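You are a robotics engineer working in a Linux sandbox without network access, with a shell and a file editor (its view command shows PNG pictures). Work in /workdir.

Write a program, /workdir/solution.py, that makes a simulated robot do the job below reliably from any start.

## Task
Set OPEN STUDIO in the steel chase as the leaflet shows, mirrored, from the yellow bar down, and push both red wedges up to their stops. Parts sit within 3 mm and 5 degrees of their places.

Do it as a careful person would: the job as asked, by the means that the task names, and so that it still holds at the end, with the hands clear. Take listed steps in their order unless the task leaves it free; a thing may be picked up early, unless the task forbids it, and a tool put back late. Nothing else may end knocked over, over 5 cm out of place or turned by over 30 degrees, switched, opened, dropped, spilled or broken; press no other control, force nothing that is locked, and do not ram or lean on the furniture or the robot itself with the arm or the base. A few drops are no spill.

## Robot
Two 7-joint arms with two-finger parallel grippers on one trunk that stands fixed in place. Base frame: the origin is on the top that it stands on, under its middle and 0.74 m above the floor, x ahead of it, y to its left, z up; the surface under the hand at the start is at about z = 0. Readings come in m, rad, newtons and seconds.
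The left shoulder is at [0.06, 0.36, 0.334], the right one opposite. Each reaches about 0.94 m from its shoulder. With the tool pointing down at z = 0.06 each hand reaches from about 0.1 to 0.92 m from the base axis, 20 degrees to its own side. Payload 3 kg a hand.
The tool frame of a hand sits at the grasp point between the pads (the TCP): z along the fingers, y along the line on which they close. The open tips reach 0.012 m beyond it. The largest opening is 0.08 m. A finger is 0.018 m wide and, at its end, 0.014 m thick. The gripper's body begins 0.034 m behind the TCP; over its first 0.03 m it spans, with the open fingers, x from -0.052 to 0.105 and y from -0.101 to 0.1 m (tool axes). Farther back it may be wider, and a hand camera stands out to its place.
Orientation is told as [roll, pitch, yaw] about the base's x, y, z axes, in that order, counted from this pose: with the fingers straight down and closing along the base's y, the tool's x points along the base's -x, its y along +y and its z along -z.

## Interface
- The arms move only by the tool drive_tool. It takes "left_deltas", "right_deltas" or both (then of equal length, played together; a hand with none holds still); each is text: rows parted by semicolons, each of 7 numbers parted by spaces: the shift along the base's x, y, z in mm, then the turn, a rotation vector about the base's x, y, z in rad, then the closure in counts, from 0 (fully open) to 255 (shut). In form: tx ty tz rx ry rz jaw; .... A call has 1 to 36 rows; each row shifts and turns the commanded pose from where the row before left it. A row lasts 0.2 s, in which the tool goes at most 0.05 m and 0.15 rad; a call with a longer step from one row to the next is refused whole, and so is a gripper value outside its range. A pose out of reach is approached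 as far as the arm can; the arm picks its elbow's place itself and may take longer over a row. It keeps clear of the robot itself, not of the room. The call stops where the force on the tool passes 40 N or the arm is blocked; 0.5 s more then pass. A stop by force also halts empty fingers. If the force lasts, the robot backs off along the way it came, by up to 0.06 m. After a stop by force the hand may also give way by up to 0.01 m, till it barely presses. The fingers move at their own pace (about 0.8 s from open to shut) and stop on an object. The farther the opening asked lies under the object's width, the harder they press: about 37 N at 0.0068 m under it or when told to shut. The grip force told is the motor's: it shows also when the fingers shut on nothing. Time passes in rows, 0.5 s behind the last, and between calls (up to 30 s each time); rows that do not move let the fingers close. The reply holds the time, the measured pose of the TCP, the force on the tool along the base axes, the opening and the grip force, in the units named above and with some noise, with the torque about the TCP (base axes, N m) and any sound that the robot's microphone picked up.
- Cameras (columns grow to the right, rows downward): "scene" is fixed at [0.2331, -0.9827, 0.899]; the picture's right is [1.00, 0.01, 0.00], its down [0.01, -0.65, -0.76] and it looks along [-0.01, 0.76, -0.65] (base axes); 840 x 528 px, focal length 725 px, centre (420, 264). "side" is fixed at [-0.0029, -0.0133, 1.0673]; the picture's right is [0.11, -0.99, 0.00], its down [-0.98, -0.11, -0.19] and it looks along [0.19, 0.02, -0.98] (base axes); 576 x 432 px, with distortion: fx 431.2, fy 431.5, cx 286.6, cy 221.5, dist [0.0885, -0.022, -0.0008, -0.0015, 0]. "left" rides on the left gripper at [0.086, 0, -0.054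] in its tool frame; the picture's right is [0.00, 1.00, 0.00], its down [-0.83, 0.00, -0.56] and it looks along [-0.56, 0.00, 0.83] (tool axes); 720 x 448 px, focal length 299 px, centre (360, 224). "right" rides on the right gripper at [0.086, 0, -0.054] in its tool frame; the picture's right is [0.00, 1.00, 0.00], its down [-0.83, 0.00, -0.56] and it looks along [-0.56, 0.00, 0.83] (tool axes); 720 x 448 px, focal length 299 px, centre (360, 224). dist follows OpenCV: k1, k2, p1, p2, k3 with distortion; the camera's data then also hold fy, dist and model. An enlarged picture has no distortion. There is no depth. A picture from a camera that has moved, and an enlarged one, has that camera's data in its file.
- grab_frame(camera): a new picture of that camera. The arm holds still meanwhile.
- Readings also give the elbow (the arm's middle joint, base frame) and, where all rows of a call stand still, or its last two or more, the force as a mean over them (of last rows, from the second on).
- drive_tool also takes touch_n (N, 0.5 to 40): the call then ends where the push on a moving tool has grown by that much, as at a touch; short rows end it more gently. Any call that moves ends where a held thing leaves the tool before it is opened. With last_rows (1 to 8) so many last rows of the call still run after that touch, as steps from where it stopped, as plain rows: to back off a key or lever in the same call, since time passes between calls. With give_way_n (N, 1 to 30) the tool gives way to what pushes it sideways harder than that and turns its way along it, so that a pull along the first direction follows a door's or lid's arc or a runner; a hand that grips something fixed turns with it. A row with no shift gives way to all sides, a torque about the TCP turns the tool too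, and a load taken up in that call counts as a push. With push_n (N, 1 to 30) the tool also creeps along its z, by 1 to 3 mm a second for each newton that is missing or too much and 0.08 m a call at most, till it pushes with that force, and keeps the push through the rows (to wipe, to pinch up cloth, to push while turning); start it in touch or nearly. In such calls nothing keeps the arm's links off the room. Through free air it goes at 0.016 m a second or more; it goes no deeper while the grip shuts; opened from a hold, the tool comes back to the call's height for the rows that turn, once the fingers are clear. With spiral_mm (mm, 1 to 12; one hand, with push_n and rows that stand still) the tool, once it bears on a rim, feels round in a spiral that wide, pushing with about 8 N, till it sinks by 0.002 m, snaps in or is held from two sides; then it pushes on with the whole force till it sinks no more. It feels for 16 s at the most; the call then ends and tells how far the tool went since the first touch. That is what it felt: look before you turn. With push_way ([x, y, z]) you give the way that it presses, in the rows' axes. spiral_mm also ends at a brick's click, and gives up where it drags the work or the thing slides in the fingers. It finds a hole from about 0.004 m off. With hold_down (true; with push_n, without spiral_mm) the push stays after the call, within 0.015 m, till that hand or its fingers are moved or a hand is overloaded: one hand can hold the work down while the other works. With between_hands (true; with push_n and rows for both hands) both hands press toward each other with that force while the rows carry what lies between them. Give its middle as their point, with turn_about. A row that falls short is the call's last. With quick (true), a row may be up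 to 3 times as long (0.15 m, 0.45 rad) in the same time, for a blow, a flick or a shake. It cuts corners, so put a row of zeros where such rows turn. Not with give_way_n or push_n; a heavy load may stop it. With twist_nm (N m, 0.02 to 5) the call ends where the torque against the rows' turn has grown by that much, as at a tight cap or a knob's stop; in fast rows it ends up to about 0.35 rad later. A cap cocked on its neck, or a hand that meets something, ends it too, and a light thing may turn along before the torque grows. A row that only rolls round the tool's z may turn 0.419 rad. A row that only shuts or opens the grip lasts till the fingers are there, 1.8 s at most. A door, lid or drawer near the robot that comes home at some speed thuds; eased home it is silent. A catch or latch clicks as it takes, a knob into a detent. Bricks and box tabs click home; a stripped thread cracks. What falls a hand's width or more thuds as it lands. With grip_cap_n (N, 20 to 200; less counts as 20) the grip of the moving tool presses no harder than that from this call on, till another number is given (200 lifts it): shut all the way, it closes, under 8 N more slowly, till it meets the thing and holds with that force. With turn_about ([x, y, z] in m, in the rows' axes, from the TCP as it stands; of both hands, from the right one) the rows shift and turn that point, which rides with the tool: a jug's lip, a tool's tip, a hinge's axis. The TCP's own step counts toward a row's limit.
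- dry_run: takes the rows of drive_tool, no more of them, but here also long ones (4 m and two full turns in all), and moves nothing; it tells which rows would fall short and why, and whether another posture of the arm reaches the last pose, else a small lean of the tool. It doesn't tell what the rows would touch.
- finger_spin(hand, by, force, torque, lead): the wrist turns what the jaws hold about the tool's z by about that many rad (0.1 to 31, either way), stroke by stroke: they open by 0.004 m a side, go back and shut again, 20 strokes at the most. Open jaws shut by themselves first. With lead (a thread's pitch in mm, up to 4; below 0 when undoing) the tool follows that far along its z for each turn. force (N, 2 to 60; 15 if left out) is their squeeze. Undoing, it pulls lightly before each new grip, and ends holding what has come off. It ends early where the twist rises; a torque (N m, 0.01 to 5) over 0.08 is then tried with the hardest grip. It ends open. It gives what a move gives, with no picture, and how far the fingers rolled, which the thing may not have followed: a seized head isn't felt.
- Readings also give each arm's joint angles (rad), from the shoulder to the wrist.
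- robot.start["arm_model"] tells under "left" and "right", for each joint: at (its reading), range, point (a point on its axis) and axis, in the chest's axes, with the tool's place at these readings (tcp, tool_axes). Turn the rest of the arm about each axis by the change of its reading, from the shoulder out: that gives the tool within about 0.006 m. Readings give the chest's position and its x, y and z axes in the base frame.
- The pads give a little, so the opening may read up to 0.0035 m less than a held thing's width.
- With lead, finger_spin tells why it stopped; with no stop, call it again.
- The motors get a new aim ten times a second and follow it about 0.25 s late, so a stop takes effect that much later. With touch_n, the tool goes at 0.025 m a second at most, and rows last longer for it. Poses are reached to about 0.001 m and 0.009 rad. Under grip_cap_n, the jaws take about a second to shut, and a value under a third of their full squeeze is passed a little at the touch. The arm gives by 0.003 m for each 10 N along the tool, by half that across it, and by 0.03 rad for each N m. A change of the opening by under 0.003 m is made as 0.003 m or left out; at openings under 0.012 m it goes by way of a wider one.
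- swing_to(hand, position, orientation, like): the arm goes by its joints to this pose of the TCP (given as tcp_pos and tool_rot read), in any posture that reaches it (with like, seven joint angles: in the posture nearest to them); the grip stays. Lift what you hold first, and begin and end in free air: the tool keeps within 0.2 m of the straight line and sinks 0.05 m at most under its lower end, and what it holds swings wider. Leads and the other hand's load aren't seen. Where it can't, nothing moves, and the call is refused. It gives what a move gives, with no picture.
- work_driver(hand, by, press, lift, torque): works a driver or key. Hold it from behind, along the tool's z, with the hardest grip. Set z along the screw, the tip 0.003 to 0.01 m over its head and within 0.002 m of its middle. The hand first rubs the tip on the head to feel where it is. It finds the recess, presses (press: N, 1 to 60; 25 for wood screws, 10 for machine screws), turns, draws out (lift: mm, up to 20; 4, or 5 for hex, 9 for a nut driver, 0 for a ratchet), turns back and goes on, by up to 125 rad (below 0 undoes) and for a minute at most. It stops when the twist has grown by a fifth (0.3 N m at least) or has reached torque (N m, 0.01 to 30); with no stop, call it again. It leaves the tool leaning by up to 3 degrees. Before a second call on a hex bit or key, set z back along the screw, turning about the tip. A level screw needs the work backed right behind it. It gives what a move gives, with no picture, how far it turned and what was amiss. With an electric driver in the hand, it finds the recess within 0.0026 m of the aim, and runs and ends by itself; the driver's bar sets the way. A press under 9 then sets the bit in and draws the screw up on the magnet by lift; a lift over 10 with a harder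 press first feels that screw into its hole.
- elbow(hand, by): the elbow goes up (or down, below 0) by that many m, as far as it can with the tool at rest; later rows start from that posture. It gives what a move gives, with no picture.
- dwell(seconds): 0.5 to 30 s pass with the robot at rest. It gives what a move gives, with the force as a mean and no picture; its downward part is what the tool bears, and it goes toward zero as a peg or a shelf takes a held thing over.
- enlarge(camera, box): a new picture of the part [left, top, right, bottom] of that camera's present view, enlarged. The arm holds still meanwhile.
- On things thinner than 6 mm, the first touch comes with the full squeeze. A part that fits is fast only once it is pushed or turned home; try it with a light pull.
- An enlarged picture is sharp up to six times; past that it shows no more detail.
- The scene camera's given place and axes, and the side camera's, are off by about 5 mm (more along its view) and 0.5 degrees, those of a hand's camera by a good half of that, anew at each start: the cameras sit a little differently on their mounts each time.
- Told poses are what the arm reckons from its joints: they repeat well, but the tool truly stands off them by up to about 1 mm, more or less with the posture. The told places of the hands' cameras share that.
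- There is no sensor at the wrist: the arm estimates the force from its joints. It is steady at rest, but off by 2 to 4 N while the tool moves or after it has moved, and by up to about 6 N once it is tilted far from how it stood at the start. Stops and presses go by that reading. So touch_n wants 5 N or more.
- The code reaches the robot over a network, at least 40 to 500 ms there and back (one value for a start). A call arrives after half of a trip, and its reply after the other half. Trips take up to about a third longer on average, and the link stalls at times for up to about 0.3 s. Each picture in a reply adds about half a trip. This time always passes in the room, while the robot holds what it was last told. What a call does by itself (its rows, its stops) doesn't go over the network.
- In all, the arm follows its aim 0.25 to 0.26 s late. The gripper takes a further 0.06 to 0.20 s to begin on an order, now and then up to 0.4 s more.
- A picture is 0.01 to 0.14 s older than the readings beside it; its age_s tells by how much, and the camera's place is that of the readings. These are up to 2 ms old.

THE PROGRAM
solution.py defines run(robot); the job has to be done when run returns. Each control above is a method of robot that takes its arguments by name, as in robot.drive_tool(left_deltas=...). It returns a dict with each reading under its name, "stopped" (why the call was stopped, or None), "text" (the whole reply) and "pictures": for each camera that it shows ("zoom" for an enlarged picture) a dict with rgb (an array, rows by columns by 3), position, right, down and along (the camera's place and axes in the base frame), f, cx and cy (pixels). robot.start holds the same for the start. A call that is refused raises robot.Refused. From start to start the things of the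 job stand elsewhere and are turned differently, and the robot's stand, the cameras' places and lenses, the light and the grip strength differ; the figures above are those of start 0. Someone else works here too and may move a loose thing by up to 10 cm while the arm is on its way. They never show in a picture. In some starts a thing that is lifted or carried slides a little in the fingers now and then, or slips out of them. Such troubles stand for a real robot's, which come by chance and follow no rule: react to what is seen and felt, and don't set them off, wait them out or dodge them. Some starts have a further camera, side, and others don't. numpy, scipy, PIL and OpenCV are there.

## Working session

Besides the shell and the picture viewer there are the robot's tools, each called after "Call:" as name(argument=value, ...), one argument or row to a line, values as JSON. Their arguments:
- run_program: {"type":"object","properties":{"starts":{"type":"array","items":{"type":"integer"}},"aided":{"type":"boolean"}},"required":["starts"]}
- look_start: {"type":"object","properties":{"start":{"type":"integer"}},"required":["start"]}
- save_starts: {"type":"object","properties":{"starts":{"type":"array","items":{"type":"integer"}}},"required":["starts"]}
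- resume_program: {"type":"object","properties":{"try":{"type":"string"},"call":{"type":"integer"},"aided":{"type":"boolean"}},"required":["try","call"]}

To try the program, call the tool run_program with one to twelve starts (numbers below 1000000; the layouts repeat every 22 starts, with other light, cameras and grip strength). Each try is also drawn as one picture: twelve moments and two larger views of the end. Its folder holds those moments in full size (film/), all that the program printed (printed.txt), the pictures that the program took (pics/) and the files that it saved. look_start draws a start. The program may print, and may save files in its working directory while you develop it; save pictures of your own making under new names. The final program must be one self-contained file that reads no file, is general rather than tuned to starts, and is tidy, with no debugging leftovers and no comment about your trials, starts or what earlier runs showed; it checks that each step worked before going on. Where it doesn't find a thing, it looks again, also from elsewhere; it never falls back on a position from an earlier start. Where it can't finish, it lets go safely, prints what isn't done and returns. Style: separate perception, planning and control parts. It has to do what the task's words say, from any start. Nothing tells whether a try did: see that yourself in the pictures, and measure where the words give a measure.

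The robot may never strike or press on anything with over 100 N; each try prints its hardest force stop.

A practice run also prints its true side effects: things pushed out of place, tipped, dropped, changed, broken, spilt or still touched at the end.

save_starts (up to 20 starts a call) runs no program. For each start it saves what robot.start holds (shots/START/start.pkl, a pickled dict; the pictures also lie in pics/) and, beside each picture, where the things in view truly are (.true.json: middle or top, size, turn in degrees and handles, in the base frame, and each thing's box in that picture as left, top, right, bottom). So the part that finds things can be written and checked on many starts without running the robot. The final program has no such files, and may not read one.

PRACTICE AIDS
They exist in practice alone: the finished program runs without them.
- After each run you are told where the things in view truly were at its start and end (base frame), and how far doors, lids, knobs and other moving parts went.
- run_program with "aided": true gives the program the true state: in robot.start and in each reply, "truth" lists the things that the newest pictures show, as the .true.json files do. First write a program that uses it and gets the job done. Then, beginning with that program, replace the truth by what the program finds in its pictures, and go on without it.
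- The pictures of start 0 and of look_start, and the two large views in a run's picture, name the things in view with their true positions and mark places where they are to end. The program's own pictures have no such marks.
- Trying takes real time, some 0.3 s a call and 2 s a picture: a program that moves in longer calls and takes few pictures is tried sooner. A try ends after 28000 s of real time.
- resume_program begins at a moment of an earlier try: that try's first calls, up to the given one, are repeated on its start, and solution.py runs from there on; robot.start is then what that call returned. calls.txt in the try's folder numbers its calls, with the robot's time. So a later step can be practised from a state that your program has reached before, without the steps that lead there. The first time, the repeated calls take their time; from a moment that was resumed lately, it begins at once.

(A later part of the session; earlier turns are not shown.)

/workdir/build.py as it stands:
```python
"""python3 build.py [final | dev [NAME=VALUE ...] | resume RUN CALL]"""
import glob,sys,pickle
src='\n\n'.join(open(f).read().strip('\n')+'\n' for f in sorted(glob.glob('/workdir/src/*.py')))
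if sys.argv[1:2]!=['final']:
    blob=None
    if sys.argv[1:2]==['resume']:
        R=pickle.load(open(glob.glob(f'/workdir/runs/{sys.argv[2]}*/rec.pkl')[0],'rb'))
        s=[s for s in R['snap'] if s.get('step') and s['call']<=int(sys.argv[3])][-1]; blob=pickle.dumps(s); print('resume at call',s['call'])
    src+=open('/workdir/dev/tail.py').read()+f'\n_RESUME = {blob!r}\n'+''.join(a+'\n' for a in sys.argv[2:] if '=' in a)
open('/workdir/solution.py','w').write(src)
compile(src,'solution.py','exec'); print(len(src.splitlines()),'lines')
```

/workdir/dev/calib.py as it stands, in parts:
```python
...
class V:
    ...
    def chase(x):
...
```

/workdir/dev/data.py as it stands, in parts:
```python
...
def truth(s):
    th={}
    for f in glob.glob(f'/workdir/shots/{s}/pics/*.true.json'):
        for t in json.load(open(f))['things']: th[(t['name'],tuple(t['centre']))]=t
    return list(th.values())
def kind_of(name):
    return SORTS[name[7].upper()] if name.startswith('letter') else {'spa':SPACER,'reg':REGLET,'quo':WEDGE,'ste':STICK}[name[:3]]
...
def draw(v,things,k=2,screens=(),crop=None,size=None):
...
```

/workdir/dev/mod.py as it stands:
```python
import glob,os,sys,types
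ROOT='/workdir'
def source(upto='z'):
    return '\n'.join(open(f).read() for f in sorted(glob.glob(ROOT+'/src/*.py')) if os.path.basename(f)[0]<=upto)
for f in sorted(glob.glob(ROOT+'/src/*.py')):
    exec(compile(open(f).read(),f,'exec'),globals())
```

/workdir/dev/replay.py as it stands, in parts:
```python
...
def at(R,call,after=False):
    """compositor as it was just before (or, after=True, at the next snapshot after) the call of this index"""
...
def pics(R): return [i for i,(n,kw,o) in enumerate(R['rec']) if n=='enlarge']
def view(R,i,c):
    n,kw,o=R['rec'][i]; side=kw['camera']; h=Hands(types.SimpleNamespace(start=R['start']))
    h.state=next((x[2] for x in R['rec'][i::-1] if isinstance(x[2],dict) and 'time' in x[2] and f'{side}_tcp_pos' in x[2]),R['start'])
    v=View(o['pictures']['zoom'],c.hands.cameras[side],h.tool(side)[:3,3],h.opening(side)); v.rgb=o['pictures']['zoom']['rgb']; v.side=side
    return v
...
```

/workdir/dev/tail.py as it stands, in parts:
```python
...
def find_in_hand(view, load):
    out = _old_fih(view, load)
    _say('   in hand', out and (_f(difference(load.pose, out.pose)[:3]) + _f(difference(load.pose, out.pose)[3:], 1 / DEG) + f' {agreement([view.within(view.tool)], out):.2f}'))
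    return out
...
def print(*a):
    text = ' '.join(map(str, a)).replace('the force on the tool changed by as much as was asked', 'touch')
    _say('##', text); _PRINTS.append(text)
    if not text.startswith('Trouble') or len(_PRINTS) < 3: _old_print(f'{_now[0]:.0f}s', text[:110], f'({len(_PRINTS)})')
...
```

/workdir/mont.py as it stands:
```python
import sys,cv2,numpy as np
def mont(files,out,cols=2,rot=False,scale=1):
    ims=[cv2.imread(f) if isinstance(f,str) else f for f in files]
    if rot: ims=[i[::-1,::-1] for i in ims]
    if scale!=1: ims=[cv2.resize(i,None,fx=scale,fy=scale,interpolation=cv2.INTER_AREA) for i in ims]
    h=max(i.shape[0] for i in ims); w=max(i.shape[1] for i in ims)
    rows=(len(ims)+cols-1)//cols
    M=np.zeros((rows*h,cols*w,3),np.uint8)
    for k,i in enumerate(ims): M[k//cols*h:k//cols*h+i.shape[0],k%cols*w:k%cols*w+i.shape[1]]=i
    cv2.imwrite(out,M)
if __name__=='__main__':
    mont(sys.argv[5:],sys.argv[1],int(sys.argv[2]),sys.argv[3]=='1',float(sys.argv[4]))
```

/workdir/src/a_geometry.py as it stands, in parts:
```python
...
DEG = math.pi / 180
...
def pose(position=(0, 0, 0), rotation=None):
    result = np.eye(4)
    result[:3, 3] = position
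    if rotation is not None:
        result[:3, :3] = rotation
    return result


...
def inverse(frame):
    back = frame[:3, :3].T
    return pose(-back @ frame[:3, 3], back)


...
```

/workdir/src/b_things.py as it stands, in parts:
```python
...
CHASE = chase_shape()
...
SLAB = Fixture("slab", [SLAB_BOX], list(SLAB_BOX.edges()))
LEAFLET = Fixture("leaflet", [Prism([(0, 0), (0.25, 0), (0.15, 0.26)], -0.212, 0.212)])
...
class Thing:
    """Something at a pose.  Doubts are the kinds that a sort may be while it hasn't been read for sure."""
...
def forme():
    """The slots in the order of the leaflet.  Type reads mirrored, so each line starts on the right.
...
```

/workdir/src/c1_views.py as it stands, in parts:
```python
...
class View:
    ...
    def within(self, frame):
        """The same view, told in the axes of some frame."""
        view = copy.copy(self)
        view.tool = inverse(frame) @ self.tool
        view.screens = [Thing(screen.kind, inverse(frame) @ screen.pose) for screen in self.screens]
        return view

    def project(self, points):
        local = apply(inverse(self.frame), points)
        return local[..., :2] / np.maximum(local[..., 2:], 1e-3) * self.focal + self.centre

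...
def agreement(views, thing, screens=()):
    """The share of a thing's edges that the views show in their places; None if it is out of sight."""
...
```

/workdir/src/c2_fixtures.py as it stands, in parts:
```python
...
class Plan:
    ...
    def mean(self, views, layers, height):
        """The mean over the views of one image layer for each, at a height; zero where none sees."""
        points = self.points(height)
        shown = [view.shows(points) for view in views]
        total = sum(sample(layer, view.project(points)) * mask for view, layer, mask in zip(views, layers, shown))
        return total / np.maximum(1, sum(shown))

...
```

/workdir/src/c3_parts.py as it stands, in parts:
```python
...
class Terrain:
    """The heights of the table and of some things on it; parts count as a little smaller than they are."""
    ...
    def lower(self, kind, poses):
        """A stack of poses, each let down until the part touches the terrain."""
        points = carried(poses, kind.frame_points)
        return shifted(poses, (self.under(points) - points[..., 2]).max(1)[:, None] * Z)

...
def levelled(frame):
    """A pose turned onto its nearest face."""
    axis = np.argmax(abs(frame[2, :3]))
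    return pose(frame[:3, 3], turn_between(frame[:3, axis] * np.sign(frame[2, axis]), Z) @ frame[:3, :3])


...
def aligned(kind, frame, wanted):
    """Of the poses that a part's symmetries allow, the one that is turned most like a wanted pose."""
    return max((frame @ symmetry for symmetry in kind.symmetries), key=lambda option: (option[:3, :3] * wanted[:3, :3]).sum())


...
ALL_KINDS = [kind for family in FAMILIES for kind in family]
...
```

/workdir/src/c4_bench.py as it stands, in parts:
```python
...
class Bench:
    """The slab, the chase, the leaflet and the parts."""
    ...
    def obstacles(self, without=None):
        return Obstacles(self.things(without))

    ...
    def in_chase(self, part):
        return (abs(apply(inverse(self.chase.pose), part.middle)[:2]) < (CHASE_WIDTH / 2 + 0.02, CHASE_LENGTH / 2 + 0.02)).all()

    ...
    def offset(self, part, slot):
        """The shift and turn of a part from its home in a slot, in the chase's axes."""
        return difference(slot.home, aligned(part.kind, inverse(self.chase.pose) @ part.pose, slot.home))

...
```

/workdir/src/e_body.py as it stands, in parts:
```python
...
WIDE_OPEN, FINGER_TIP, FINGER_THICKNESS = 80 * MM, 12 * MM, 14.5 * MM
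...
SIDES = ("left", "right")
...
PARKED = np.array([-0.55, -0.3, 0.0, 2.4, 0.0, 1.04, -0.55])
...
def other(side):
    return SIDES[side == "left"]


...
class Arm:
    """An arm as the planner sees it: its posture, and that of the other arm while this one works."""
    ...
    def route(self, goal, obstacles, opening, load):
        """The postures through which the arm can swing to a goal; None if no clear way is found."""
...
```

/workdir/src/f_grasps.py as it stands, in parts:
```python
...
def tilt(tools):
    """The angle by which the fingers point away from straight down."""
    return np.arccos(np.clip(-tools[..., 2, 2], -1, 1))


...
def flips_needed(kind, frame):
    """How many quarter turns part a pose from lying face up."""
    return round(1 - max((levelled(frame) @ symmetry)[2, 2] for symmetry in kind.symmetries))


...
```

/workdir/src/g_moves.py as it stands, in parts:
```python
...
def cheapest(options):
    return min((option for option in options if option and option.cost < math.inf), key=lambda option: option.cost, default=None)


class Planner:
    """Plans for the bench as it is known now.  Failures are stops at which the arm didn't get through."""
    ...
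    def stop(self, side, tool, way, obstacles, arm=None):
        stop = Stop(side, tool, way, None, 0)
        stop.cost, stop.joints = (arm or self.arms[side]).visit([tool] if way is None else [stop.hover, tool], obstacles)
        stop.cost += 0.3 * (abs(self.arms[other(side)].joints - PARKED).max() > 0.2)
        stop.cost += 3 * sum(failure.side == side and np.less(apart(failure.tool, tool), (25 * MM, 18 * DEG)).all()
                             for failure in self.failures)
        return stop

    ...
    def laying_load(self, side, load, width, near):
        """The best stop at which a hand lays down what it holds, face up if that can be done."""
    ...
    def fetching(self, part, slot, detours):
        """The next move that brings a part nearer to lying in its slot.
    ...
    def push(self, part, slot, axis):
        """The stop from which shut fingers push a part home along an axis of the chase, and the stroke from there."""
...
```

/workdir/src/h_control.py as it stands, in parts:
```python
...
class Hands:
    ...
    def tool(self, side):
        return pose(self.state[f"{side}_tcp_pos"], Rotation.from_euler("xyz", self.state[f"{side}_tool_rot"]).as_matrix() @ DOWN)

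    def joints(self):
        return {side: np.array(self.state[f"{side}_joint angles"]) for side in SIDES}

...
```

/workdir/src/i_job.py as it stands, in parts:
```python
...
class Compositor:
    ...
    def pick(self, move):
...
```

```bash
cd /workdir; cat > dev/t_plan0.py <<'E'
import sys; sys.path.insert(0,'/workdir/dev')
from data import *
KINDS={k.name:k for k in ALL_KINDS}
def world(n):
    F=pickle.load(open(f'/workdir/dev/found{n}.pkl','rb')); b=Bench.__new__(Bench)
    b.chase,b.slab,b.leaflets=Thing(CHASE,F['chase']),Thing(SLAB,F['slab']),[Thing(LEAFLET,l) for l in F['leaflets']]
    b.parts=[Thing(KINDS[k],p) for k,p in F['parts']]
    for t in truth(n):
        f=min(b.parts,key=lambda f:math.dist(f.middle,t['centre'])); k=kind_of(t['name'])
        if f.kind is not k: f.kind=k; f.pose=Terrain([b.slab]).lower(k,f.pose[None])[0]
    return b
def play(n,verbose=False):
    b=world(n); joints={s:PARKED.copy() for s in SIDES}; out=[]; slots=forme(); T0=time.time(); worst=0
    def go(stop,load=None,without=None,other_joints=PARKED):
        if other_joints is PARKED and abs(joints[other(stop.side)]-PARKED).max()>0.2:
            r=Arm(other(stop.side),joints[other(stop.side)],joints[stop.side]).route(PARKED,b.obstacles(),WIDE_OPEN,None)
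            if r is None: out.append('NOPARK')
            joints[other(stop.side)]=PARKED.copy()
        r=Arm(stop.side,joints[stop.side],other_joints).route(stop.joints,b.obstacles(without),0.05 if load else WIDE_OPEN,load)
        joints[stop.side]=stop.joints
        return '!NOROUTE' if r is None else '' if len(r)==1 else f'v{len(r)-1}'
    for slot in slots:
        detours=0
        for k in range(6):
            P=Planner(b,joints,[]); t0=time.time()
            cands=[p for p in b.parts if p.kind is slot.kind and not b.in_chase(p)]
            m=cheapest(P.fetching(p,slot,detours) for p in sorted(cands,key=lambda p:flips_needed(p.kind,p.pose))[:1])
            if not m: out.append(f'{slot.kind.name[:3]}:!NONE'); b.parts.remove(cands[0]) if cands else 0; b.parts.append(Thing(slot.kind,b.chase.pose@slot.home)); break
            dt=time.time()-t0; worst=max(worst,dt); load=Thing(m.part.kind,inverse(m.grasp['hold'])); detours+=bool(m.detour)
            r=go(m.pick)+go(m.put,load,m.part)
            tag=f"{slot.kind.name[:3]}:{'set' if m.slot else 'rel' if m.relay else 'det' if m.detour else 'lay'}{m.pick.side[0]}{m.cost:.1f}t{tilt(m.pick.tool)/DEG:.0f}/{tilt(m.put.tool)/DEG:.0f}{r}"
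            if verbose: print(tag,f'{dt:.1f}s',(m.grasp['hold'][:3,3]*1000).round(1),m.grasp['width'],m.pick.joints,m.put.joints)
            if not m.slot or m.cost>3.5 or '!' in r: out.append(tag)
            m.part.pose=m.put.tool@load.pose
            if m.relay:
                load=Thing(m.part.kind,inverse(m.relay.grasp['hold'])); out.append(go(m.relay.pick,other_joints=m.put.joints,without=m.part))
                b.parts.remove(m.part); st=Planner(b,joints,[]).laying_load(m.relay.pick.side,load,m.relay.grasp['width'],m.part.middle); b.parts.append(m.part)
                out.append(go(st,load,m.part)); m.part.pose=st.tool@load.pose
            if m.slot:
                if len(slot.path)>1: m.part.pose=aligned(slot.kind,b.chase.pose@slot.path[-1],m.part.pose)
                off=b.offset(m.part,slot); ax=np.argmin(off[:2])
                if off[ax]<-0.001:
                    t0=time.time(); p=Planner(b,joints,[]).push(m.part,slot,ax)
                    if not p: out.append(f'{slot.kind.name[:3]}:!NOPUSH')
                    else:
                        r=go(p[0]); l=inverse(m.part.pose)@p[0].tool
                        if verbose: print('   push',f'{time.time()-t0:.1f}s',p[0].side,round(p[0].cost,1),(l[:3,3]*1000).round(1),l[:3,1].round(0),r)
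                        if '!' in r: out.append('push'+r)
                m.part.pose=b.chase.pose@slot.home
                break
            m.part.pose=Terrain([b.slab]).lower(m.part.kind,levelled(m.part.pose)[None])[0]
    return f'{n} {time.time()-T0:.0f}s/{worst:.0f} '+' '.join(out)
if __name__=='__main__':
    ns=[int(a) for a in sys.argv[1:]] or range(22)
    if len(ns)==1: print(play(ns[0],True))
    else:
        import multiprocessing as mp
        with mp.Pool(2) as p:
            for r in p.imap(play,ns): print(r,flush=True)
E
export OMP_NUM_THREADS=1; time python3 dev/t_detect.py 2>&1 | tail -30
```

```text
0 22s ?1 BAD T->P? e1.9 t90/90 dy112; BAD wedge->wedge e2.0 t21/158 dy-8
1 23s ?2 
2 21s ?0 
3 22s ?1 
4 20s ?0 
5 20s ?1 
6 24s ?0 
7 39s ?2 BAD P->U? e3.5 t90/90 dy71
8 23s ?1 
9 25s ?1 
10 24s ?3 BAD T->E? e2.3 t90/90 dy42
11 21s ?1 BAD U->O? e0.6 t90/90 dy14
12 23s ?0 
13 20s ?0 
14 21s ?0 
15 23s ?1 
16 23s ?1 
17 24s ?2 BAD wedge->wedge e3.1 t0/180 dy-7
18 27s ?2 BAD S->U? e0.6 t90/90 dy-29; BAD T->P? e2.0 t90/90 dy-121
19 25s ?0 
20 27s ?1 BAD wedge->wedge e2.7 t0/180 dy-8
21 21s ?1 BAD O->N? e0.8 t90/90 dy26
real	4m33.897s
user	8m42.705s
sys	0m5.497s
```

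```bash
cd /workdir; export OMP_NUM_THREADS=1; time python3 dev/t_plan0.py 2>&1 | cut -c1-330
```

```text
0 14s/2 reg:detr3.8t40/33 T:layr3.6t30/53v1 foo:setl3.8t0/0v1 wed:layl1.7t29/40 wed:layl3.3t20/56v1v1
1 36s/11 E:detr3.5t20/20 T:setl3.5t20/0 I:!NONE foo:detr3.2t20/20 foo:layl4.5t50/33 foo:layl4.6t20/56v1 wed:detr2.1t19/0
2 8s/2 I:detl3.6t40/40 wed:setr4.4t22/0
3 17s/2 P:detl1.9t10/10 P:layl2.5t50/33 E:detr3.7t30/30v1v1 spa:setl3.7t0/0v1 foo:detl2.8t10/10v1 wed:detr2.7t30/30 wed:detl2.4t20/20
4 14s/3 E:detr4.6t20/20v1 reg:detr4.7t45/43 foo:setl3.7t0/0v1 wed:detl2.6t10/10
5 8s/2 S:detl2.9t16/20 foo:setl3.6t0/0v1
6 11s/2 P:detr2.8t20/20 S:detl2.2t20/0 foo:setl3.9t0/0v1 wed:layr3.2t50/33v1v1
7 12s/2 P:detl3.0t30/30 P:layr4.4t20/56v1v1 T:detl3.3t48/30 I:!NONE foo:setl3.9t0/0v1
8 15s/3 O:detl3.3t30/30 N:detl2.5t10/10v1 N:layl2.0t50/33 reg:setl3.7t10/10v1 T:detl5.5t60/53
9 15s/5 spa:layr4.1t50/26 reg:setl4.0t10/10v1 S:setl4.0t15/20v1 I:detr3.1t10/10 I:layr4.7t20/56 foo:detr3.8t38/30 foo:setr3.6t0/0
10 13s/2 spa:detr2.9t19/20v1 T:detr6.1t30/30v1v1 T:layr2.4t50/33v1 foo:setl3.6t0/0v1 wed:detr3.6t32/50
11 15s/2 spa:detl2.2t20/20 T:detl4.2t50/50 U:detr2.4t20/20 U:layr2.3t30/53v1 U:setr4.5t10/10!NOROUTE!NOROUTE wed:layr2.8t30/53
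12 8s/2 T:setr4.1t20/20v1v1 I:detl3.7t50/50
13 7s/1 foo:setl4.0t0/0v1
14 9s/2 N:setl3.6t16/0 spa:layl3.8t30/46v1v1 T:detr3.7t20/20v1 I:setr3.6t10/10v1 foo:setl4.2t0/0v1 wed:setr3.6t0/0
15 10s/2 T:detl3.2t40/40 I:layr3.2t22/53v1 wed:setl3.8t0/0v1
16 11s/2 N:setl3.7t10/10 spa:setr3.8t15/20v1 T:detl4.0t40/40 U:detr1.9t0/0 U:layr2.2t30/53 D:setl3.9t10/10 I:setr4.2t20/20v1v1
17 19s/3 spa:detr2.4t18/0 P:detl2.2t10/10 P:layr3.0t50/33 E:detr3.6t24/30v1 T:detl3.0t40/40 foo:setl4.2t0/0v1 wed:layl2.6t40/36 wed:layl2.6t50/33v1v1
18 18s/2 reg:detl4.2t10/3v1 reg:rell3.6t0/45  NOPARK  S:detr2.2t0/0 S:layr2.6t30/53 T:layl4.2t40/36 D:detr2.7t17/30 I:detl7.2t60/53 wed:detr2.5t37/0
19 11s/2 spa:detl2.4t9/20 T:detr3.4t20/20v1 foo:detr3.3t30/30 foo:setl3.5t0/0v1
20 15s/3 S:detl3.2t13/10 T:detl4.5t50/50 wed:detr2.7t14/40 wed:layr2.0t50/33v1 wed:layl2.9t50/33
21 19s/3 E:detl3.9t51/50 N:detl3.1t30/30 S:detr2.0t0/0 T:setr3.8t20/20v1 I:detl5.3t50/50 O:detr2.1t10/10 O:layl2.9t50/33 foo:setr3.8t0/0 wed:layr2.8t20/56
real	2m40.510s
user	4m57.095s
sys	0m7.666s
```

```bash
cd /workdir; python3 build.py dev
```

```text
2446 lines
```

Call:
run_program(
  starts=[22,24,27,25],
  aided=true,
)

```text
start 22: the program ran to its end; ended at 1584 s after 884 calls; force stops 0; side effects: none; picture: runs/016_start22/film.png
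truly, at the start (base frame, m): spacing block middle [0.409, -0.148, 0.021], turned -80.0 degrees; letter o sort middle [0.437, 0.163, 0.024], turned 94.0 degrees; letter p sort middle [0.473, 0.356, 0.02], turned 129.0 degrees; letter e sort middle [0.123, 0.172, 0.012], turned -171.0 degrees; letter n sort middle [0.379, 0.439, 0.018], turned -120.0 degrees; spacing block middle [0.397, -0.068, 0.021], turned -115.0 degrees; letter s sort middle [0.43, 0.051, 0.024], turned -4.0 degrees; letter t sort middle [0.153, 0.269, 0.014], turned 157.0 degrees; letter u sort middle [0.351, 0.197, 0.024], turned -169.0 degrees; letter d sort middle [0.433, 0.273, 0.024], turned 156.0 degrees; letter i sort middle [0.143, 0.012, 0.012], turned 50.0 degrees; letter o sort middle [0.36, 0.316, 0.024], turned 115.0 degrees; reglet strip middle [0.139, -0.231, 0.008], turned 71.0 degrees; stepped foot stick middle [0.272, -0.18, 0.019], turned -90.0 degrees; quoin wedge middle [0.386, -0.241, 0.023], turned 145.0 degrees; quoin wedge middle [0.323, -0.321, 0.017], turned 72.0 degrees
truly, at the end (base frame, m): spacing block middle [0.346, 0.128, 0.025], turned -90.0 degrees; letter o sort middle [0.346, 0.018, 0.028], turned 90.0 degrees; letter p sort middle [0.346, 0.047, 0.028], turned -90.0 degrees; letter e sort middle [0.346, 0.072, 0.028], turned -90.0 degrees; letter n sort middle [0.346, 0.1, 0.028], turned 90.0 degrees; spacing block middle [0.346, -0.008, 0.025], turned -90.0 degrees; letter s sort middle [0.259, 0.201, 0.024], turned 80.0 degrees; letter t sort middle [0.153, 0.269, 0.014], turned 157.0 degrees; letter u sort middle [0.351, 0.197, 0.024], turned -169.0 degrees; letter d sort middle [0.433, 0.273, 0.024], turned 156.0 degrees; letter i sort middle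 [0.143, 0.012, 0.012], turned 50.0 degrees; letter o sort middle [0.36, 0.316, 0.024], turned 115.0 degrees; reglet strip middle [0.316, 0.061, 0.024], turned 90.0 degrees; stepped foot stick middle [0.272, -0.18, 0.019], turned -90.0 degrees; quoin wedge middle [0.386, -0.241, 0.023], turned 145.0 degrees; quoin wedge middle [0.323, -0.321, 0.016], turned 72.0 degrees
1579s Giving up: the work doesn't get on. (1)
1584s Not in place: reglet, S, T, U, D, I, O, foot stick, wedge, wedge. (2)

start 24: the program ran to its end; ended at 1523 s after 885 calls; force stops 0; side effects: none; picture: runs/016_start24/film.png
truly, at the start (base frame, m): spacing block middle [0.295, 0.033, 0.021], turned -91.0 degrees; letter o sort middle [0.334, 0.371, 0.024], turned -90.0 degrees; letter p sort middle [0.406, 0.415, 0.024], turned -42.0 degrees; letter e sort middle [0.13, 0.15, 0.012], turned -152.0 degrees; letter n sort middle [0.489, 0.412, 0.012], turned -163.0 degrees; spacing block middle [0.456, -0.004, 0.021], turned -151.0 degrees; letter s sort middle [0.484, 0.08, 0.016], turned -21.0 degrees; letter t sort middle [0.196, 0.293, 0.024], turned 154.0 degrees; letter u sort middle [0.477, 0.177, 0.012], turned -5.0 degrees; letter d sort middle [0.442, 0.346, 0.024], turned 83.0 degrees; letter i sort middle [0.159, 0.532, 0.012], turned -76.0 degrees; letter o sort middle [0.315, 0.513, 0.024], turned 100.0 degrees; reglet strip middle [0.159, -0.111, 0.015], turned -109.0 degrees; stepped foot stick middle [0.272, -0.08, 0.019], turned -90.0 degrees; quoin wedge middle [0.324, -0.216, 0.017], turned -113.0 degrees; quoin wedge middle [0.456, -0.075, 0.023], turned -50.0 degrees
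truly, at the end (base frame, m): spacing block middle [0.346, 0.227, 0.025], turned -90.0 degrees; letter o sort middle [0.346, 0.118, 0.028], turned -90.0 degrees; letter p sort middle [0.346, 0.147, 0.028], turned -90.0 degrees; letter e sort middle [0.346, 0.172, 0.028], turned -90.0 degrees; letter n sort middle [0.346, 0.2, 0.028], turned 90.0 degrees; spacing block middle [0.346, 0.092, 0.025], turned -90.0 degrees; letter s sort middle [0.381, 0.0, 0.024], turned -174.0 degrees; letter t sort middle [0.196, 0.293, 0.024], turned 154.0 degrees; letter u sort middle [0.477, 0.177, 0.012], turned -5.0 degrees; letter d sort middle [0.442, 0.346, 0.024], turned 83.0 degrees; letter i sort middle [0.159, 0.532, 0.012], turned -76.0 degrees; letter o sort middle [0.315, 0.513, 0.024], turned 100.0 degrees; reglet strip middle [0.316, 0.16, 0.024], turned -90.0 degrees; stepped foot stick middle [0.272, -0.08, 0.019], turned -90.0 degrees; quoin wedge middle [0.324, -0.217, 0.017], turned -112.0 degrees; quoin wedge middle [0.456, -0.075, 0.023], turned -50.0 degrees
1520s Giving up: the work doesn't get on. (1)
1523s Not in place: reglet, S, T, U, D, I, O, foot stick, wedge, wedge. (2)

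start 27: the program ran to its end; ended at 770 s after 508 calls; force stops 0; side effects: none; picture: runs/016_start27/film.png
truly, at the start (base frame, m): spacing block middle [0.336, -0.167, 0.021], turned 153.0 degrees; letter o sort middle [0.378, 0.157, 0.024], turned 165.0 degrees; letter p sort middle [0.482, 0.261, 0.018], turned -96.0 degrees; letter e sort middle [0.225, 0.157, 0.024], turned -145.0 degrees; letter n sort middle [0.317, 0.293, 0.024], turned -106.0 degrees; spacing block middle [0.438, -0.087, 0.021], turned 82.0 degrees; letter s sort middle [0.471, 0.149, 0.02], turned 46.0 degrees; letter t sort middle [0.149, 0.192, 0.012], turned 73.0 degrees; letter u sort middle [0.432, 0.024, 0.024], turned -34.0 degrees; letter d sort middle [0.409, 0.24, 0.024], turned 22.0 degrees; letter i sort middle [0.152, -0.177, 0.012], turned 113.0 degrees; letter o sort middle [0.454, 0.336, 0.024], turned -27.0 degrees; reglet strip middle [0.215, -0.23, 0.02], turned -90.0 degrees; stepped foot stick middle [0.272, -0.23, 0.019], turned -90.0 degrees; quoin wedge middle [0.327, -0.32, 0.023], turned 3.0 degrees; quoin wedge middle [0.435, -0.279, 0.023], turned -22.0 degrees
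truly, at the end (base frame, m): spacing block middle [0.346, 0.077, 0.025], turned -90.0 degrees; letter o sort middle [0.346, -0.032, 0.028], turned 90.0 degrees; letter p sort middle [0.346, -0.004, 0.028], turned -90.0 degrees; letter e sort middle [0.346, 0.021, 0.028], turned -90.0 degrees; letter n sort middle [0.346, 0.049, 0.028], turned -90.0 degrees; spacing block middle [0.346, -0.059, 0.025], turned 90.0 degrees; letter s sort middle [0.286, -0.056, 0.028], turned -90.0 degrees; letter t sort middle [0.286, -0.028, 0.028], turned -90.0 degrees; letter u sort middle [0.286, 0.0, 0.028], turned -90.0 degrees; letter d sort middle [0.286, 0.029, 0.028], turned -90.0 degrees; letter i sort middle [0.286, 0.05, 0.028], turned 90.0 degrees; letter o sort middle [0.286, 0.073, 0.028], turned -90.0 degrees; reglet strip middle [0.316, 0.009, 0.024], turned -90.0 degrees; stepped foot stick middle [0.248, 0.009, 0.023], turned -90.0 degrees; quoin wedge middle [0.233, 0.041, 0.027], turned -90.0 degrees; quoin wedge middle [0.233, -0.037, 0.027], turned -90.0 degrees
54s Trouble: the spacing block isn't where it was; trying again. (1)
770s OPEN STUDIO is set and both wedges are at their stops. (2)

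start 25: the program ran to its end; ended at 717 s after 419 calls; force stops 0; side effects: none; picture: runs/016_start25/film.png
truly, at the start (base frame, m): spacing block middle [0.325, -0.341, 0.021], turned -159.0 degrees; letter o sort middle [0.307, 0.058, 0.024], turned -91.0 degrees; letter p sort middle [0.493, 0.157, 0.013], turned -120.0 degrees; letter e sort middle [0.142, 0.208, 0.012], turned -89.0 degrees; letter n sort middle [0.316, 0.237, 0.019], turned -140.0 degrees; spacing block middle [0.449, -0.214, 0.021], turned -70.0 degrees; letter s sort middle [0.389, -0.003, 0.024], turned -93.0 degrees; letter t sort middle [0.148, 0.016, 0.012], turned 21.0 degrees; letter u sort middle [0.307, -0.003, 0.024], turned -86.0 degrees; letter d sort middle [0.473, -0.023, 0.02], turned 74.0 degrees; letter i sort middle [0.214, 0.081, 0.024], turned 91.0 degrees; letter o sort middle [0.397, 0.098, 0.024], turned 173.0 degrees; reglet strip middle [0.192, -0.276, 0.02], turned 174.0 degrees; stepped foot stick middle [0.272, -0.38, 0.019], turned -90.0 degrees; quoin wedge middle [0.34, -0.405, 0.023], turned -37.0 degrees; quoin wedge middle [0.359, -0.49, 0.023], turned 15.0 degrees
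truly, at the end (base frame, m): spacing block middle [0.346, -0.073, 0.025], turned -90.0 degrees; letter o sort middle [0.307, 0.058, 0.024], turned -91.0 degrees; letter p sort middle [0.346, -0.153, 0.028], turned -90.0 degrees; letter e sort middle [0.346, -0.128, 0.028], turned -90.0 degrees; letter n sort middle [0.346, -0.1, 0.028], turned -90.0 degrees; spacing block middle [0.346, -0.208, 0.025], turned -90.0 degrees; letter s sort middle [0.286, -0.205, 0.028], turned -90.0 degrees; letter u sort middle [0.286, -0.15, 0.028], turned -90.0 degrees; letter d sort middle [0.286, -0.12, 0.028], turned -90.0 degrees; letter i sort middle [0.265, -0.096, 0.028], turned 90.0 degrees; letter o sort middle [0.346, -0.182, 0.028], turned 90.0 degrees; reglet strip middle [0.316, -0.141, 0.024], turned 90.0 degrees; stepped foot stick middle [0.272, -0.38, 0.019], turned -90.0 degrees; quoin wedge middle [0.341, -0.406, 0.023], turned -37.0 degrees; quoin wedge middle [0.359, -0.49, 0.023], turned 15.0 degrees
404s Trouble: the spacing block sits badly in the hand; trying again. (1)
702s Trouble: the I sits badly in the hand; trying again. (2)
702s Giving up: there is no place for the I. (3)
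717s Not in place: I, O, foot stick, wedge, wedge. (4)
```

```bash
cd /workdir; awk '$1>250 && $1<420' runs/016_start24/trace.txt | cut -c1-150; echo; awk '$1>330 && $1<420' runs/016_start25/trace.txt | cut -c1-150;  echo; tail -32 runs/016_start25/trace.txt | cut -c1-250
```

```text
   252 c147    picked 49.3
   254 c149    in hand [0.2 -0.2 -0.8][-0.0 -0.1 0.0] 0.71
   264 c155   push N y [0.1 -20.7] 0.3
   284 c166      -> [-2.4 0.1] 0.9 chase [295.8 159.6 16.0]
   284 c166   push N x [-2.4 0.1] 0.9
   295 c175      -> [-1.2 -0.3] 0.2 chase [295.5 158.9 15.9]
   295 c175 PICK spacing block [295 33 20] right set cost 2.3 tilt 0/0 w50 [-0.0 0.0 -11.8]
   300 c178    refit spa e0.87 f0.93 l0.00 lean 0 [0.3 0.5 -0.2] | true spacing  [0 1 -1] t0
   309 c183    picked 49.0
   311 c185    in hand [-0.6 -0.0 -0.2][0.0 0.8 -0.0] 0.91
   324 c192   push spa y [-1.6 -20.9] 0.4
   337 c202      -> [-1.8 0.3] -0.2 chase [295.6 158.9 15.8]
   337 c202 PICK reglet [159 -111 15] left set cost 2.9 tilt 12/0 w10 [0.0 0.0 11.4]
   349 c208    refit reg e0.93 f0.95 l0.00 lean 13 [-0.6 -1.0 0.2] | true reglet s [-1 -1 0] t14
   357 c213    picked 9.2
   361 c216    in hand [-0.0 0.2 0.0][0.1 -0.3 -0.1] 0.97
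   366 c218    STOP drive_tool stopped in row 16 (left hand): touch of 17
   368 c219    STOP drive_tool stopped in row 3 (left hand): touch of 3
   369 c221    in hand [0.0 0.0 -0.0][0.0 1.7 -0.2] 0.83
   375 c223    STOP drive_tool stopped in row 16 (left hand): touch of 17
   376 c224    STOP drive_tool stopped in row 2 (left hand): touch of 4
   378 c226    in hand [0.1 0.0 -0.1][0.0 1.5 -0.1] 0.82
   387 c231   push reg y [0.8 -20.9] -0.0
   406 c242      -> [0.8 -10.0] 0.0 chase [295.6 159.7 15.7]
   406 c242   push reg y [0.8 -10.0] 0.0
   418 c251      -> [0.8 -10.0] 0.0 chase [295.7 159.7 15.3]
   418 c251   push reg y [0.8 -10.0] 0.0

   331 c183    refit N e0.85 f0.91 l0.68 lean 16 [0.9 -0.1 0.5] | true letter n [0 -0 1] t16
   340 c188    picked 49.5
   343 c190    in hand [0.2 0.7 -0.4][0.2 0.2 0.0] 0.79
   349 c192    STOP drive_tool stopped in row 17 (right hand): touch of 17
   353 c196   push N y [-1.3 -21.1] 0.4
   362 c203    STOP drive_tool stopped in row 4 (right hand): touch of 9
   367 c204    STOP drive_tool stopped in row 17 (right hand): touch of 17
   369 c207      -> [-1.9 0.0] 0.6 chase [294.5 -140.7 16.0]
   369 c207   push N x [-1.9 0.0] 0.6
   380 c216      -> [-1.1 -0.3] 0.1 chase [294.6 -140.8 15.7]
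   380 c216 PICK spacing block [324 -342 20] left set cost 4.2 tilt 0/0 w50 [0.0 0.0 -11.8]
   392 c221    refit spa e0.87 f0.99 l0.00 lean 0 [-0.2 0.8 -0.0] | true spacing  [-1 -1 -1] t0
   402 c226    picked 49.3
   404 c228    in hand [0.5 0.0 -1.8][0.1 -0.9 -0.0] 0.82
   404 c228 ## Trouble: the spacing block sits badly in the hand; trying again.
   407 c230    in hand [-0.0 -0.0 0.3][0.1 0.5 -0.0] 0.87
   416 c235    refit spa e0.94 f0.98 l0.00 lean 0 [-0.0 0.5 -0.0] | true spacing  [-0 0 -1] t0

   566 c330    in hand [0.2 0.1 -0.4][-0.0 0.6 0.0] 0.84
   576 c336   push T y [-0.7 -20.8] -0.1
   590 c346      -> [-0.6 0.1] -0.0 chase [294.8 -140.1 15.7]
   590 c346 PICK U [307 -2 23] left set cost 1.0 tilt 0/0 w50 [-0.0 0.0 4.9]
   597 c349    refit U e0.84 f0.78 l0.76 lean 0 [-0.5 -2.4 -0.4] | true letter u [-0 -1 -1] t0
   606 c354    picked 49.5
   607 c356    in hand [1.5 0.1 -1.8][0.1 -0.1 -0.0] 0.75
   618 c362   push U y [-0.1 -21.7] -0.0
   631 c372      -> [0.3 0.0] -0.1 chase [294.8 -139.8 15.8]
   631 c372 PICK D [473 -23 20] left set cost 3.8 tilt 10/10 w30 [0.0 -13.8 15.2]
   637 c375    refit D e0.78 f0.97 l0.75 lean 19 [1.0 0.5 -0.1] | true letter d [1 0 0] t19
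   642 c378    STOP drive_tool stopped in row 11 (left hand): touch of 11
   647 c381    picked 29.0
   651 c383    in hand [-0.2 -0.1 -0.2][0.1 -0.1 -0.2] 0.81
   656 c385    STOP drive_tool stopped in row 17 (left hand): touch of 17
   662 c389   push D y [-0.6 -21.2] 0.3
   677 c399      -> [-0.5 -0.2] -0.1 chase [294.9 -140.5 15.6]
   677 c399 PICK I [213 81 23] left set cost 2.0 tilt 0/0 w50 [7.1 0.0 4.9]
   682 c402    refit I e0.89 f0.85 l0.49 lean 0 [0.6 -1.5 -0.2] | true letter i [-0 -1 -1] t0
   682 c402    REPLAN 80.0
   682 c402 inspect I [214 80 23] [0.0 -0.0 1.0]
   688 c406    refit I e0.69 f0.72 l0.37 lean 0 [0.1 1.0 0.1] | true letter i [0 -0 -1] t0
   688 c406    -> I [214 81 23] [0.0 0.0 1.0] True
   688 c406 PICK I [214 81 23] left set cost 2.0 tilt 0/0 w50 [7.1 0.0 4.9]
   692 c408    refit I e0.84 f0.85 l0.55 lean 0 [-0.5 -0.7 -0.1] | true letter i [-0 -1 -1] t0
   701 c413    picked 49.3
   702 c415    in hand [4.5 -0.4 -4.2][-0.0 -4.2 0.0] 0.79
   702 c415 ## Trouble: the I sits badly in the hand; trying again.
   702 c415 ## Giving up: there is no place for the I.
   711 c416    STOP drive_tool stopped in row 35 (left hand): touch of 36
   717 c419 ## Not in place: I, O, foot stick, wedge, wedge.
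   717 c419 END sp[0.3 0.9]0.0 O[-0.4 0.4]-0.1 P[-0.0 0.6]0.3 E[0.0 0.6]-0.2 N[-0.4 0.6]0.6 sp[-1.3 0.6]-0.1 re[0.4 0.4]-0.1 S[-0.4 -0.2]0.4 T[-0.3 0.2]0.0 U[-0.3 0.2]-0.0 D[-0.5 -0.1]-0.1 chase [294.8 -140.9 15.6]
```

```bash
cd /workdir; cat > dev/t_inhand.py <<'E'
import sys; sys.path.insert(0,'/workdir/dev')
from replay import *
rows=[]
for run in sys.argv[1:]:
    R=load(run)
    for i in pics(R):
        c=at(R,i)
        if not c.load or not R['rec'][i][2].get('truth'): continue
        v=view(R,i,c); T=R['rec'][i][2]['truth']; T=T['things'] if isinstance(T,dict) else T
        if v.side!=c.load.side: continue
        p0=v.tool@c.load.part.pose; t=min(T,key=lambda t:math.dist(t['centre'],p0[:3,3]))
        g=find_in_hand(v,c.load.part)
        if g is None: print(run,i,'none'); continue
        p1=v.tool@g.pose; Rt=v.tool[:3,:3]
        e0,e1=((p[:3,3]-t['centre'])@Rt*1000 for p in (p0,p1)); rows.append((e0,e1))
        if max(abs(e0).max(),abs(e1).max())>1.7: print(run[4:],i,g.kind.name[:3],v.side[0],'prior',e0.round(1),'fit',e1.round(1),'tilt',t['tilt'],round(np.degrees(np.arccos(abs(p1[2,2]))),1),f'{agreement([v.within(v.tool)],g):.2f}')
r=np.array(rows); print(len(r),'mean',r.mean(0).round(2).tolist(),'sd',r.std(0).round(2).tolist())
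E
OMP_NUM_THREADS=1 python3 dev/t_inhand.py 016_start22 016_start24 016_start25 016_start27 | cut -c1-120; python3 dev/replay.py 016_start24 230 234 241 415; python3 dev/replay.py 016_start24 | cut -c1-600
```

```text
start22 36 spa l prior [-2.1 -0.4  0.2] fit [-3.2 -0.1 -0.5] tilt 0 0.1 0.92
start22 62 O l prior [-1.2  0.1  0.5] fit [-0.3  0.1 -2. ] tilt 0 0.3 0.80
start22 90 P l prior [ 1.2  0.1 -1.3] fit [ 0.7  0.5 -1.8] tilt 1 0.1 0.75
start22 127 E r prior [ 0.1  0.2 -0.1] fit [ 1.3 -0.4 -2.1] tilt 0 0.4 0.83
start22 181 spa l prior [-1.5  0.3  0.2] fit [-2.7  0.2 -0.5] tilt 0 0.5 0.86
start22 209 reg r prior [ 3.8 -0.4 -6. ] fit [-1.9 -0.8  0.5] tilt 15 12.3 0.98
start22 321 S r prior [ 0.9  0.1 -0.2] fit [ 1.1 -0.5 -2.1] tilt 0 0.6 0.84
start22 381 S r prior [ 0.   0.8 -0.3] fit [ 0.3 -0.3 -2.1] tilt 0 0.3 0.84
start22 456 S r prior [ 0.7  0.4 -0.1] fit [ 0.9 -0.7 -1.9] tilt 0 0.6 0.84
start22 516 S r prior [-0.   0.  -0.2] fit [ 0.2 -1.  -1.7] tilt 0 0.6 0.81
start22 546 S r prior [ 0.   1.  -0.2] fit [ 0.2 -0.6 -1.8] tilt 0 0.6 0.82
start22 591 S r prior [ 0.1  1.7 -0. ] fit [ 0.6  0.1 -1.8] tilt 0 0.3 0.81
start22 621 S r prior [ 0.4  0.6 -0.4] fit [ 0.8 -0.9 -2.3] tilt 0 0.4 0.81
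start22 636 S r prior [-0.3  1.2 -0.2] fit [ 0.1 -0.3 -1.9] tilt 0 0.7 0.84
start22 651 S r prior [ 0.5  1.  -0.1] fit [ 1.2 -0.6 -2. ] tilt 0 0.3 0.83
start22 666 S r prior [ 0.1  0.2 -0. ] fit [ 0.4 -1.1 -1.9] tilt 0 0.4 0.83
start22 696 S r prior [-0.3  0.7 -0.4] fit [ 0.2 -0.9 -1.9] tilt 0 0.8 0.82
start22 726 S r prior [ 0.6  0.9 -0.1] fit [ 0.7 -0.7 -1.9] tilt 1 0.6 0.80
start22 771 S r prior [-0.3  1.7 -0.3] fit [ 0.1 -0.1 -1.9] tilt 0 0.4 0.78
start22 786 S r prior [-0.3  1.8 -0.1] fit [ 0.2 -0.3 -1.7] tilt 0 0.4 0.81
start22 801 S r prior [ 0.7  1.4 -0.1] fit [ 1.  -0.5 -1.7] tilt 0 0.5 0.81
start22 816 S r prior [0.6 1.8 0.6] fit [ 1.4 -0.2 -1.5] tilt 0 0.4 0.79
start22 831 S r prior [-0.9  1.6 -0.5] fit [-0.  -0.2 -2.1] tilt 0 0.4 0.81
start22 846 S r prior [ 0.   1.9 -0.4] fit [ 0.7 -0.1 -2. ] tilt 0 0.3 0.77
start22 861 S r prior [ 0.2  1.7 -0.3] fit [ 0.8 -0.5 -2.3] tilt 0 0.4 0.79
start22 876 S r prior [-0.8  2.   0.1] fit [ 0.1 -0.  -1.5] tilt 0 0.5 0.77
start24 184 spa r prior [-1.1 -0.8  0. ] fit [-1.8 -0.8 -0.2] tilt 0 0.7 0.91
start24 428 S r prior [-0.5  0.5  0.1] fit [ 0.4  0.2 -1.7] tilt 0 0.7 0.82
start24 548 S r prior [-0.2  0.6  0.3] fit [ 0.9  0.5 -1.8] tilt 0 0.5 0.85
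start24 758 S r prior [-0.5 -0.2  0.1] fit [ 0.4 -0.2 -1.9] tilt 0 0.5 0.81
start25 100 P l prior [-0.2 -0.  -0.2] fit [ 0.3 -0.  -3.1] tilt 7 2.1 0.75
start25 414 I l prior [-0.9 -0.8  1.1] fit [ 3.6 -1.1 -3.1] tilt 0 4.2 0.79
start27 389 I l prior [-1.3 -0.3  0.3] fit [-1.8  0.3 -0. ] tilt 0 0.3 0.86
start27 460 wed l prior [-1.5 -0.  -0.1] fit [-1.8  0.5 -0.2] tilt 0 0.3 0.96
132 mean [[-0.26, 0.21, 0.25], [-0.07, -0.19, -0.94]] sd [[0.71, 0.67, 0.75], [0.91, 0.43, 0.76]]
[1, 2, 4, 5, 7, 8, 10, 11, 14, 16, 19, 21, 23, 30, 36, 39, 46, 50, 57, 63, 66, 73, 77, 84, 90, 94, 101, 103, 110, 113, 120, 126, 129, 136, 141, 148, 154, 158, 165, 167, 174, 177, 184, 191, 194, 201, 207, 215, 220, 225, 230, 234, 241, 243, 250, 252, 259, 261, 268, 271, 278, 283, 286, 293, 298, 301, 308, 313, 316, 323, 328, 331, 338, 343, 346, 353, 358, 361, 368, 373, 376, 383, 388, 391, 398, 403, 406, 413, 418, 421, 428, 433, 436, 443, 448, 451, 458, 463, 466, 473, 478, 481, 488, 493, 496, 503, 508, 511, 518, 523, 526, 533, 538, 541, 548, 553, 556, 563, 568, 571, 578, 583, 586, 593, 598, 601, 6
```

View /workdir/pics/a.png

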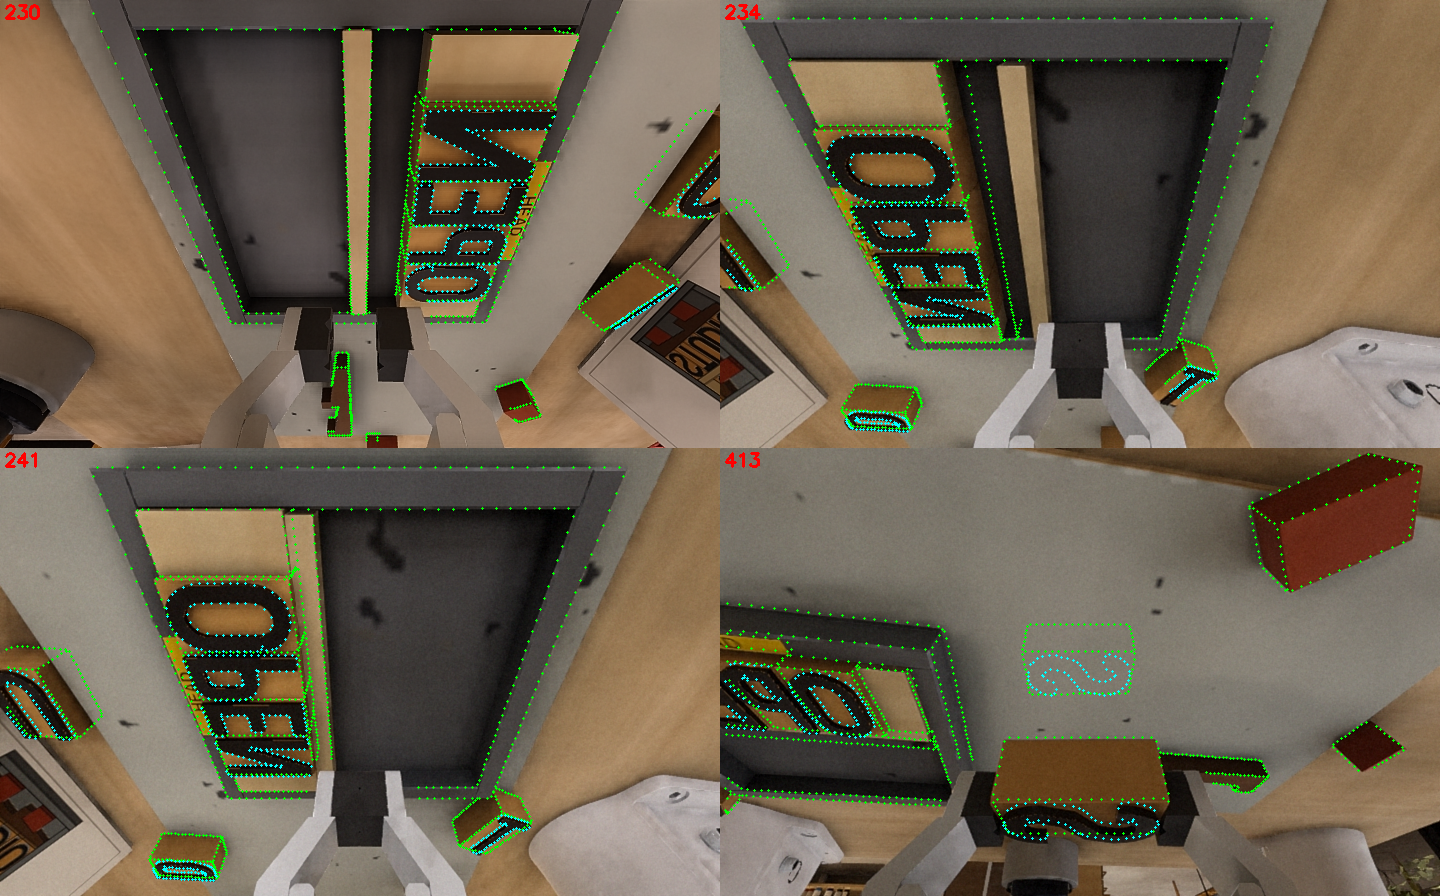

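```bash
cd /workdir; cat > dev/t_zoomhand.py <<'E'
import sys; sys.path.insert(0,'/workdir/dev')
from replay import *
ims=[]
for a in sys.argv[1:]:
    run,i=a.split(':'); R=load(run); i=int(i); c=at(R,i); v=view(R,i,c)
    g=find_in_hand(v,c.load.part)
    for p in (c.load.part,g):
        T=Thing(p.kind,v.tool@p.pose); im=draw(v,[T],3); x,y=(v.project(T.middle)*3).astype(int)
        y=min(max(y,210),im.shape[0]-210); ims.append(im[y-210:y+210,x-360:x+360])
mont(ims,'/workdir/pics/a.png',2)
E
OMP_NUM_THREADS=1 python3 dev/t_zoomhand.py 016_start22:321 016_start22:62 016_start25:414
```

```text
(no output)
```

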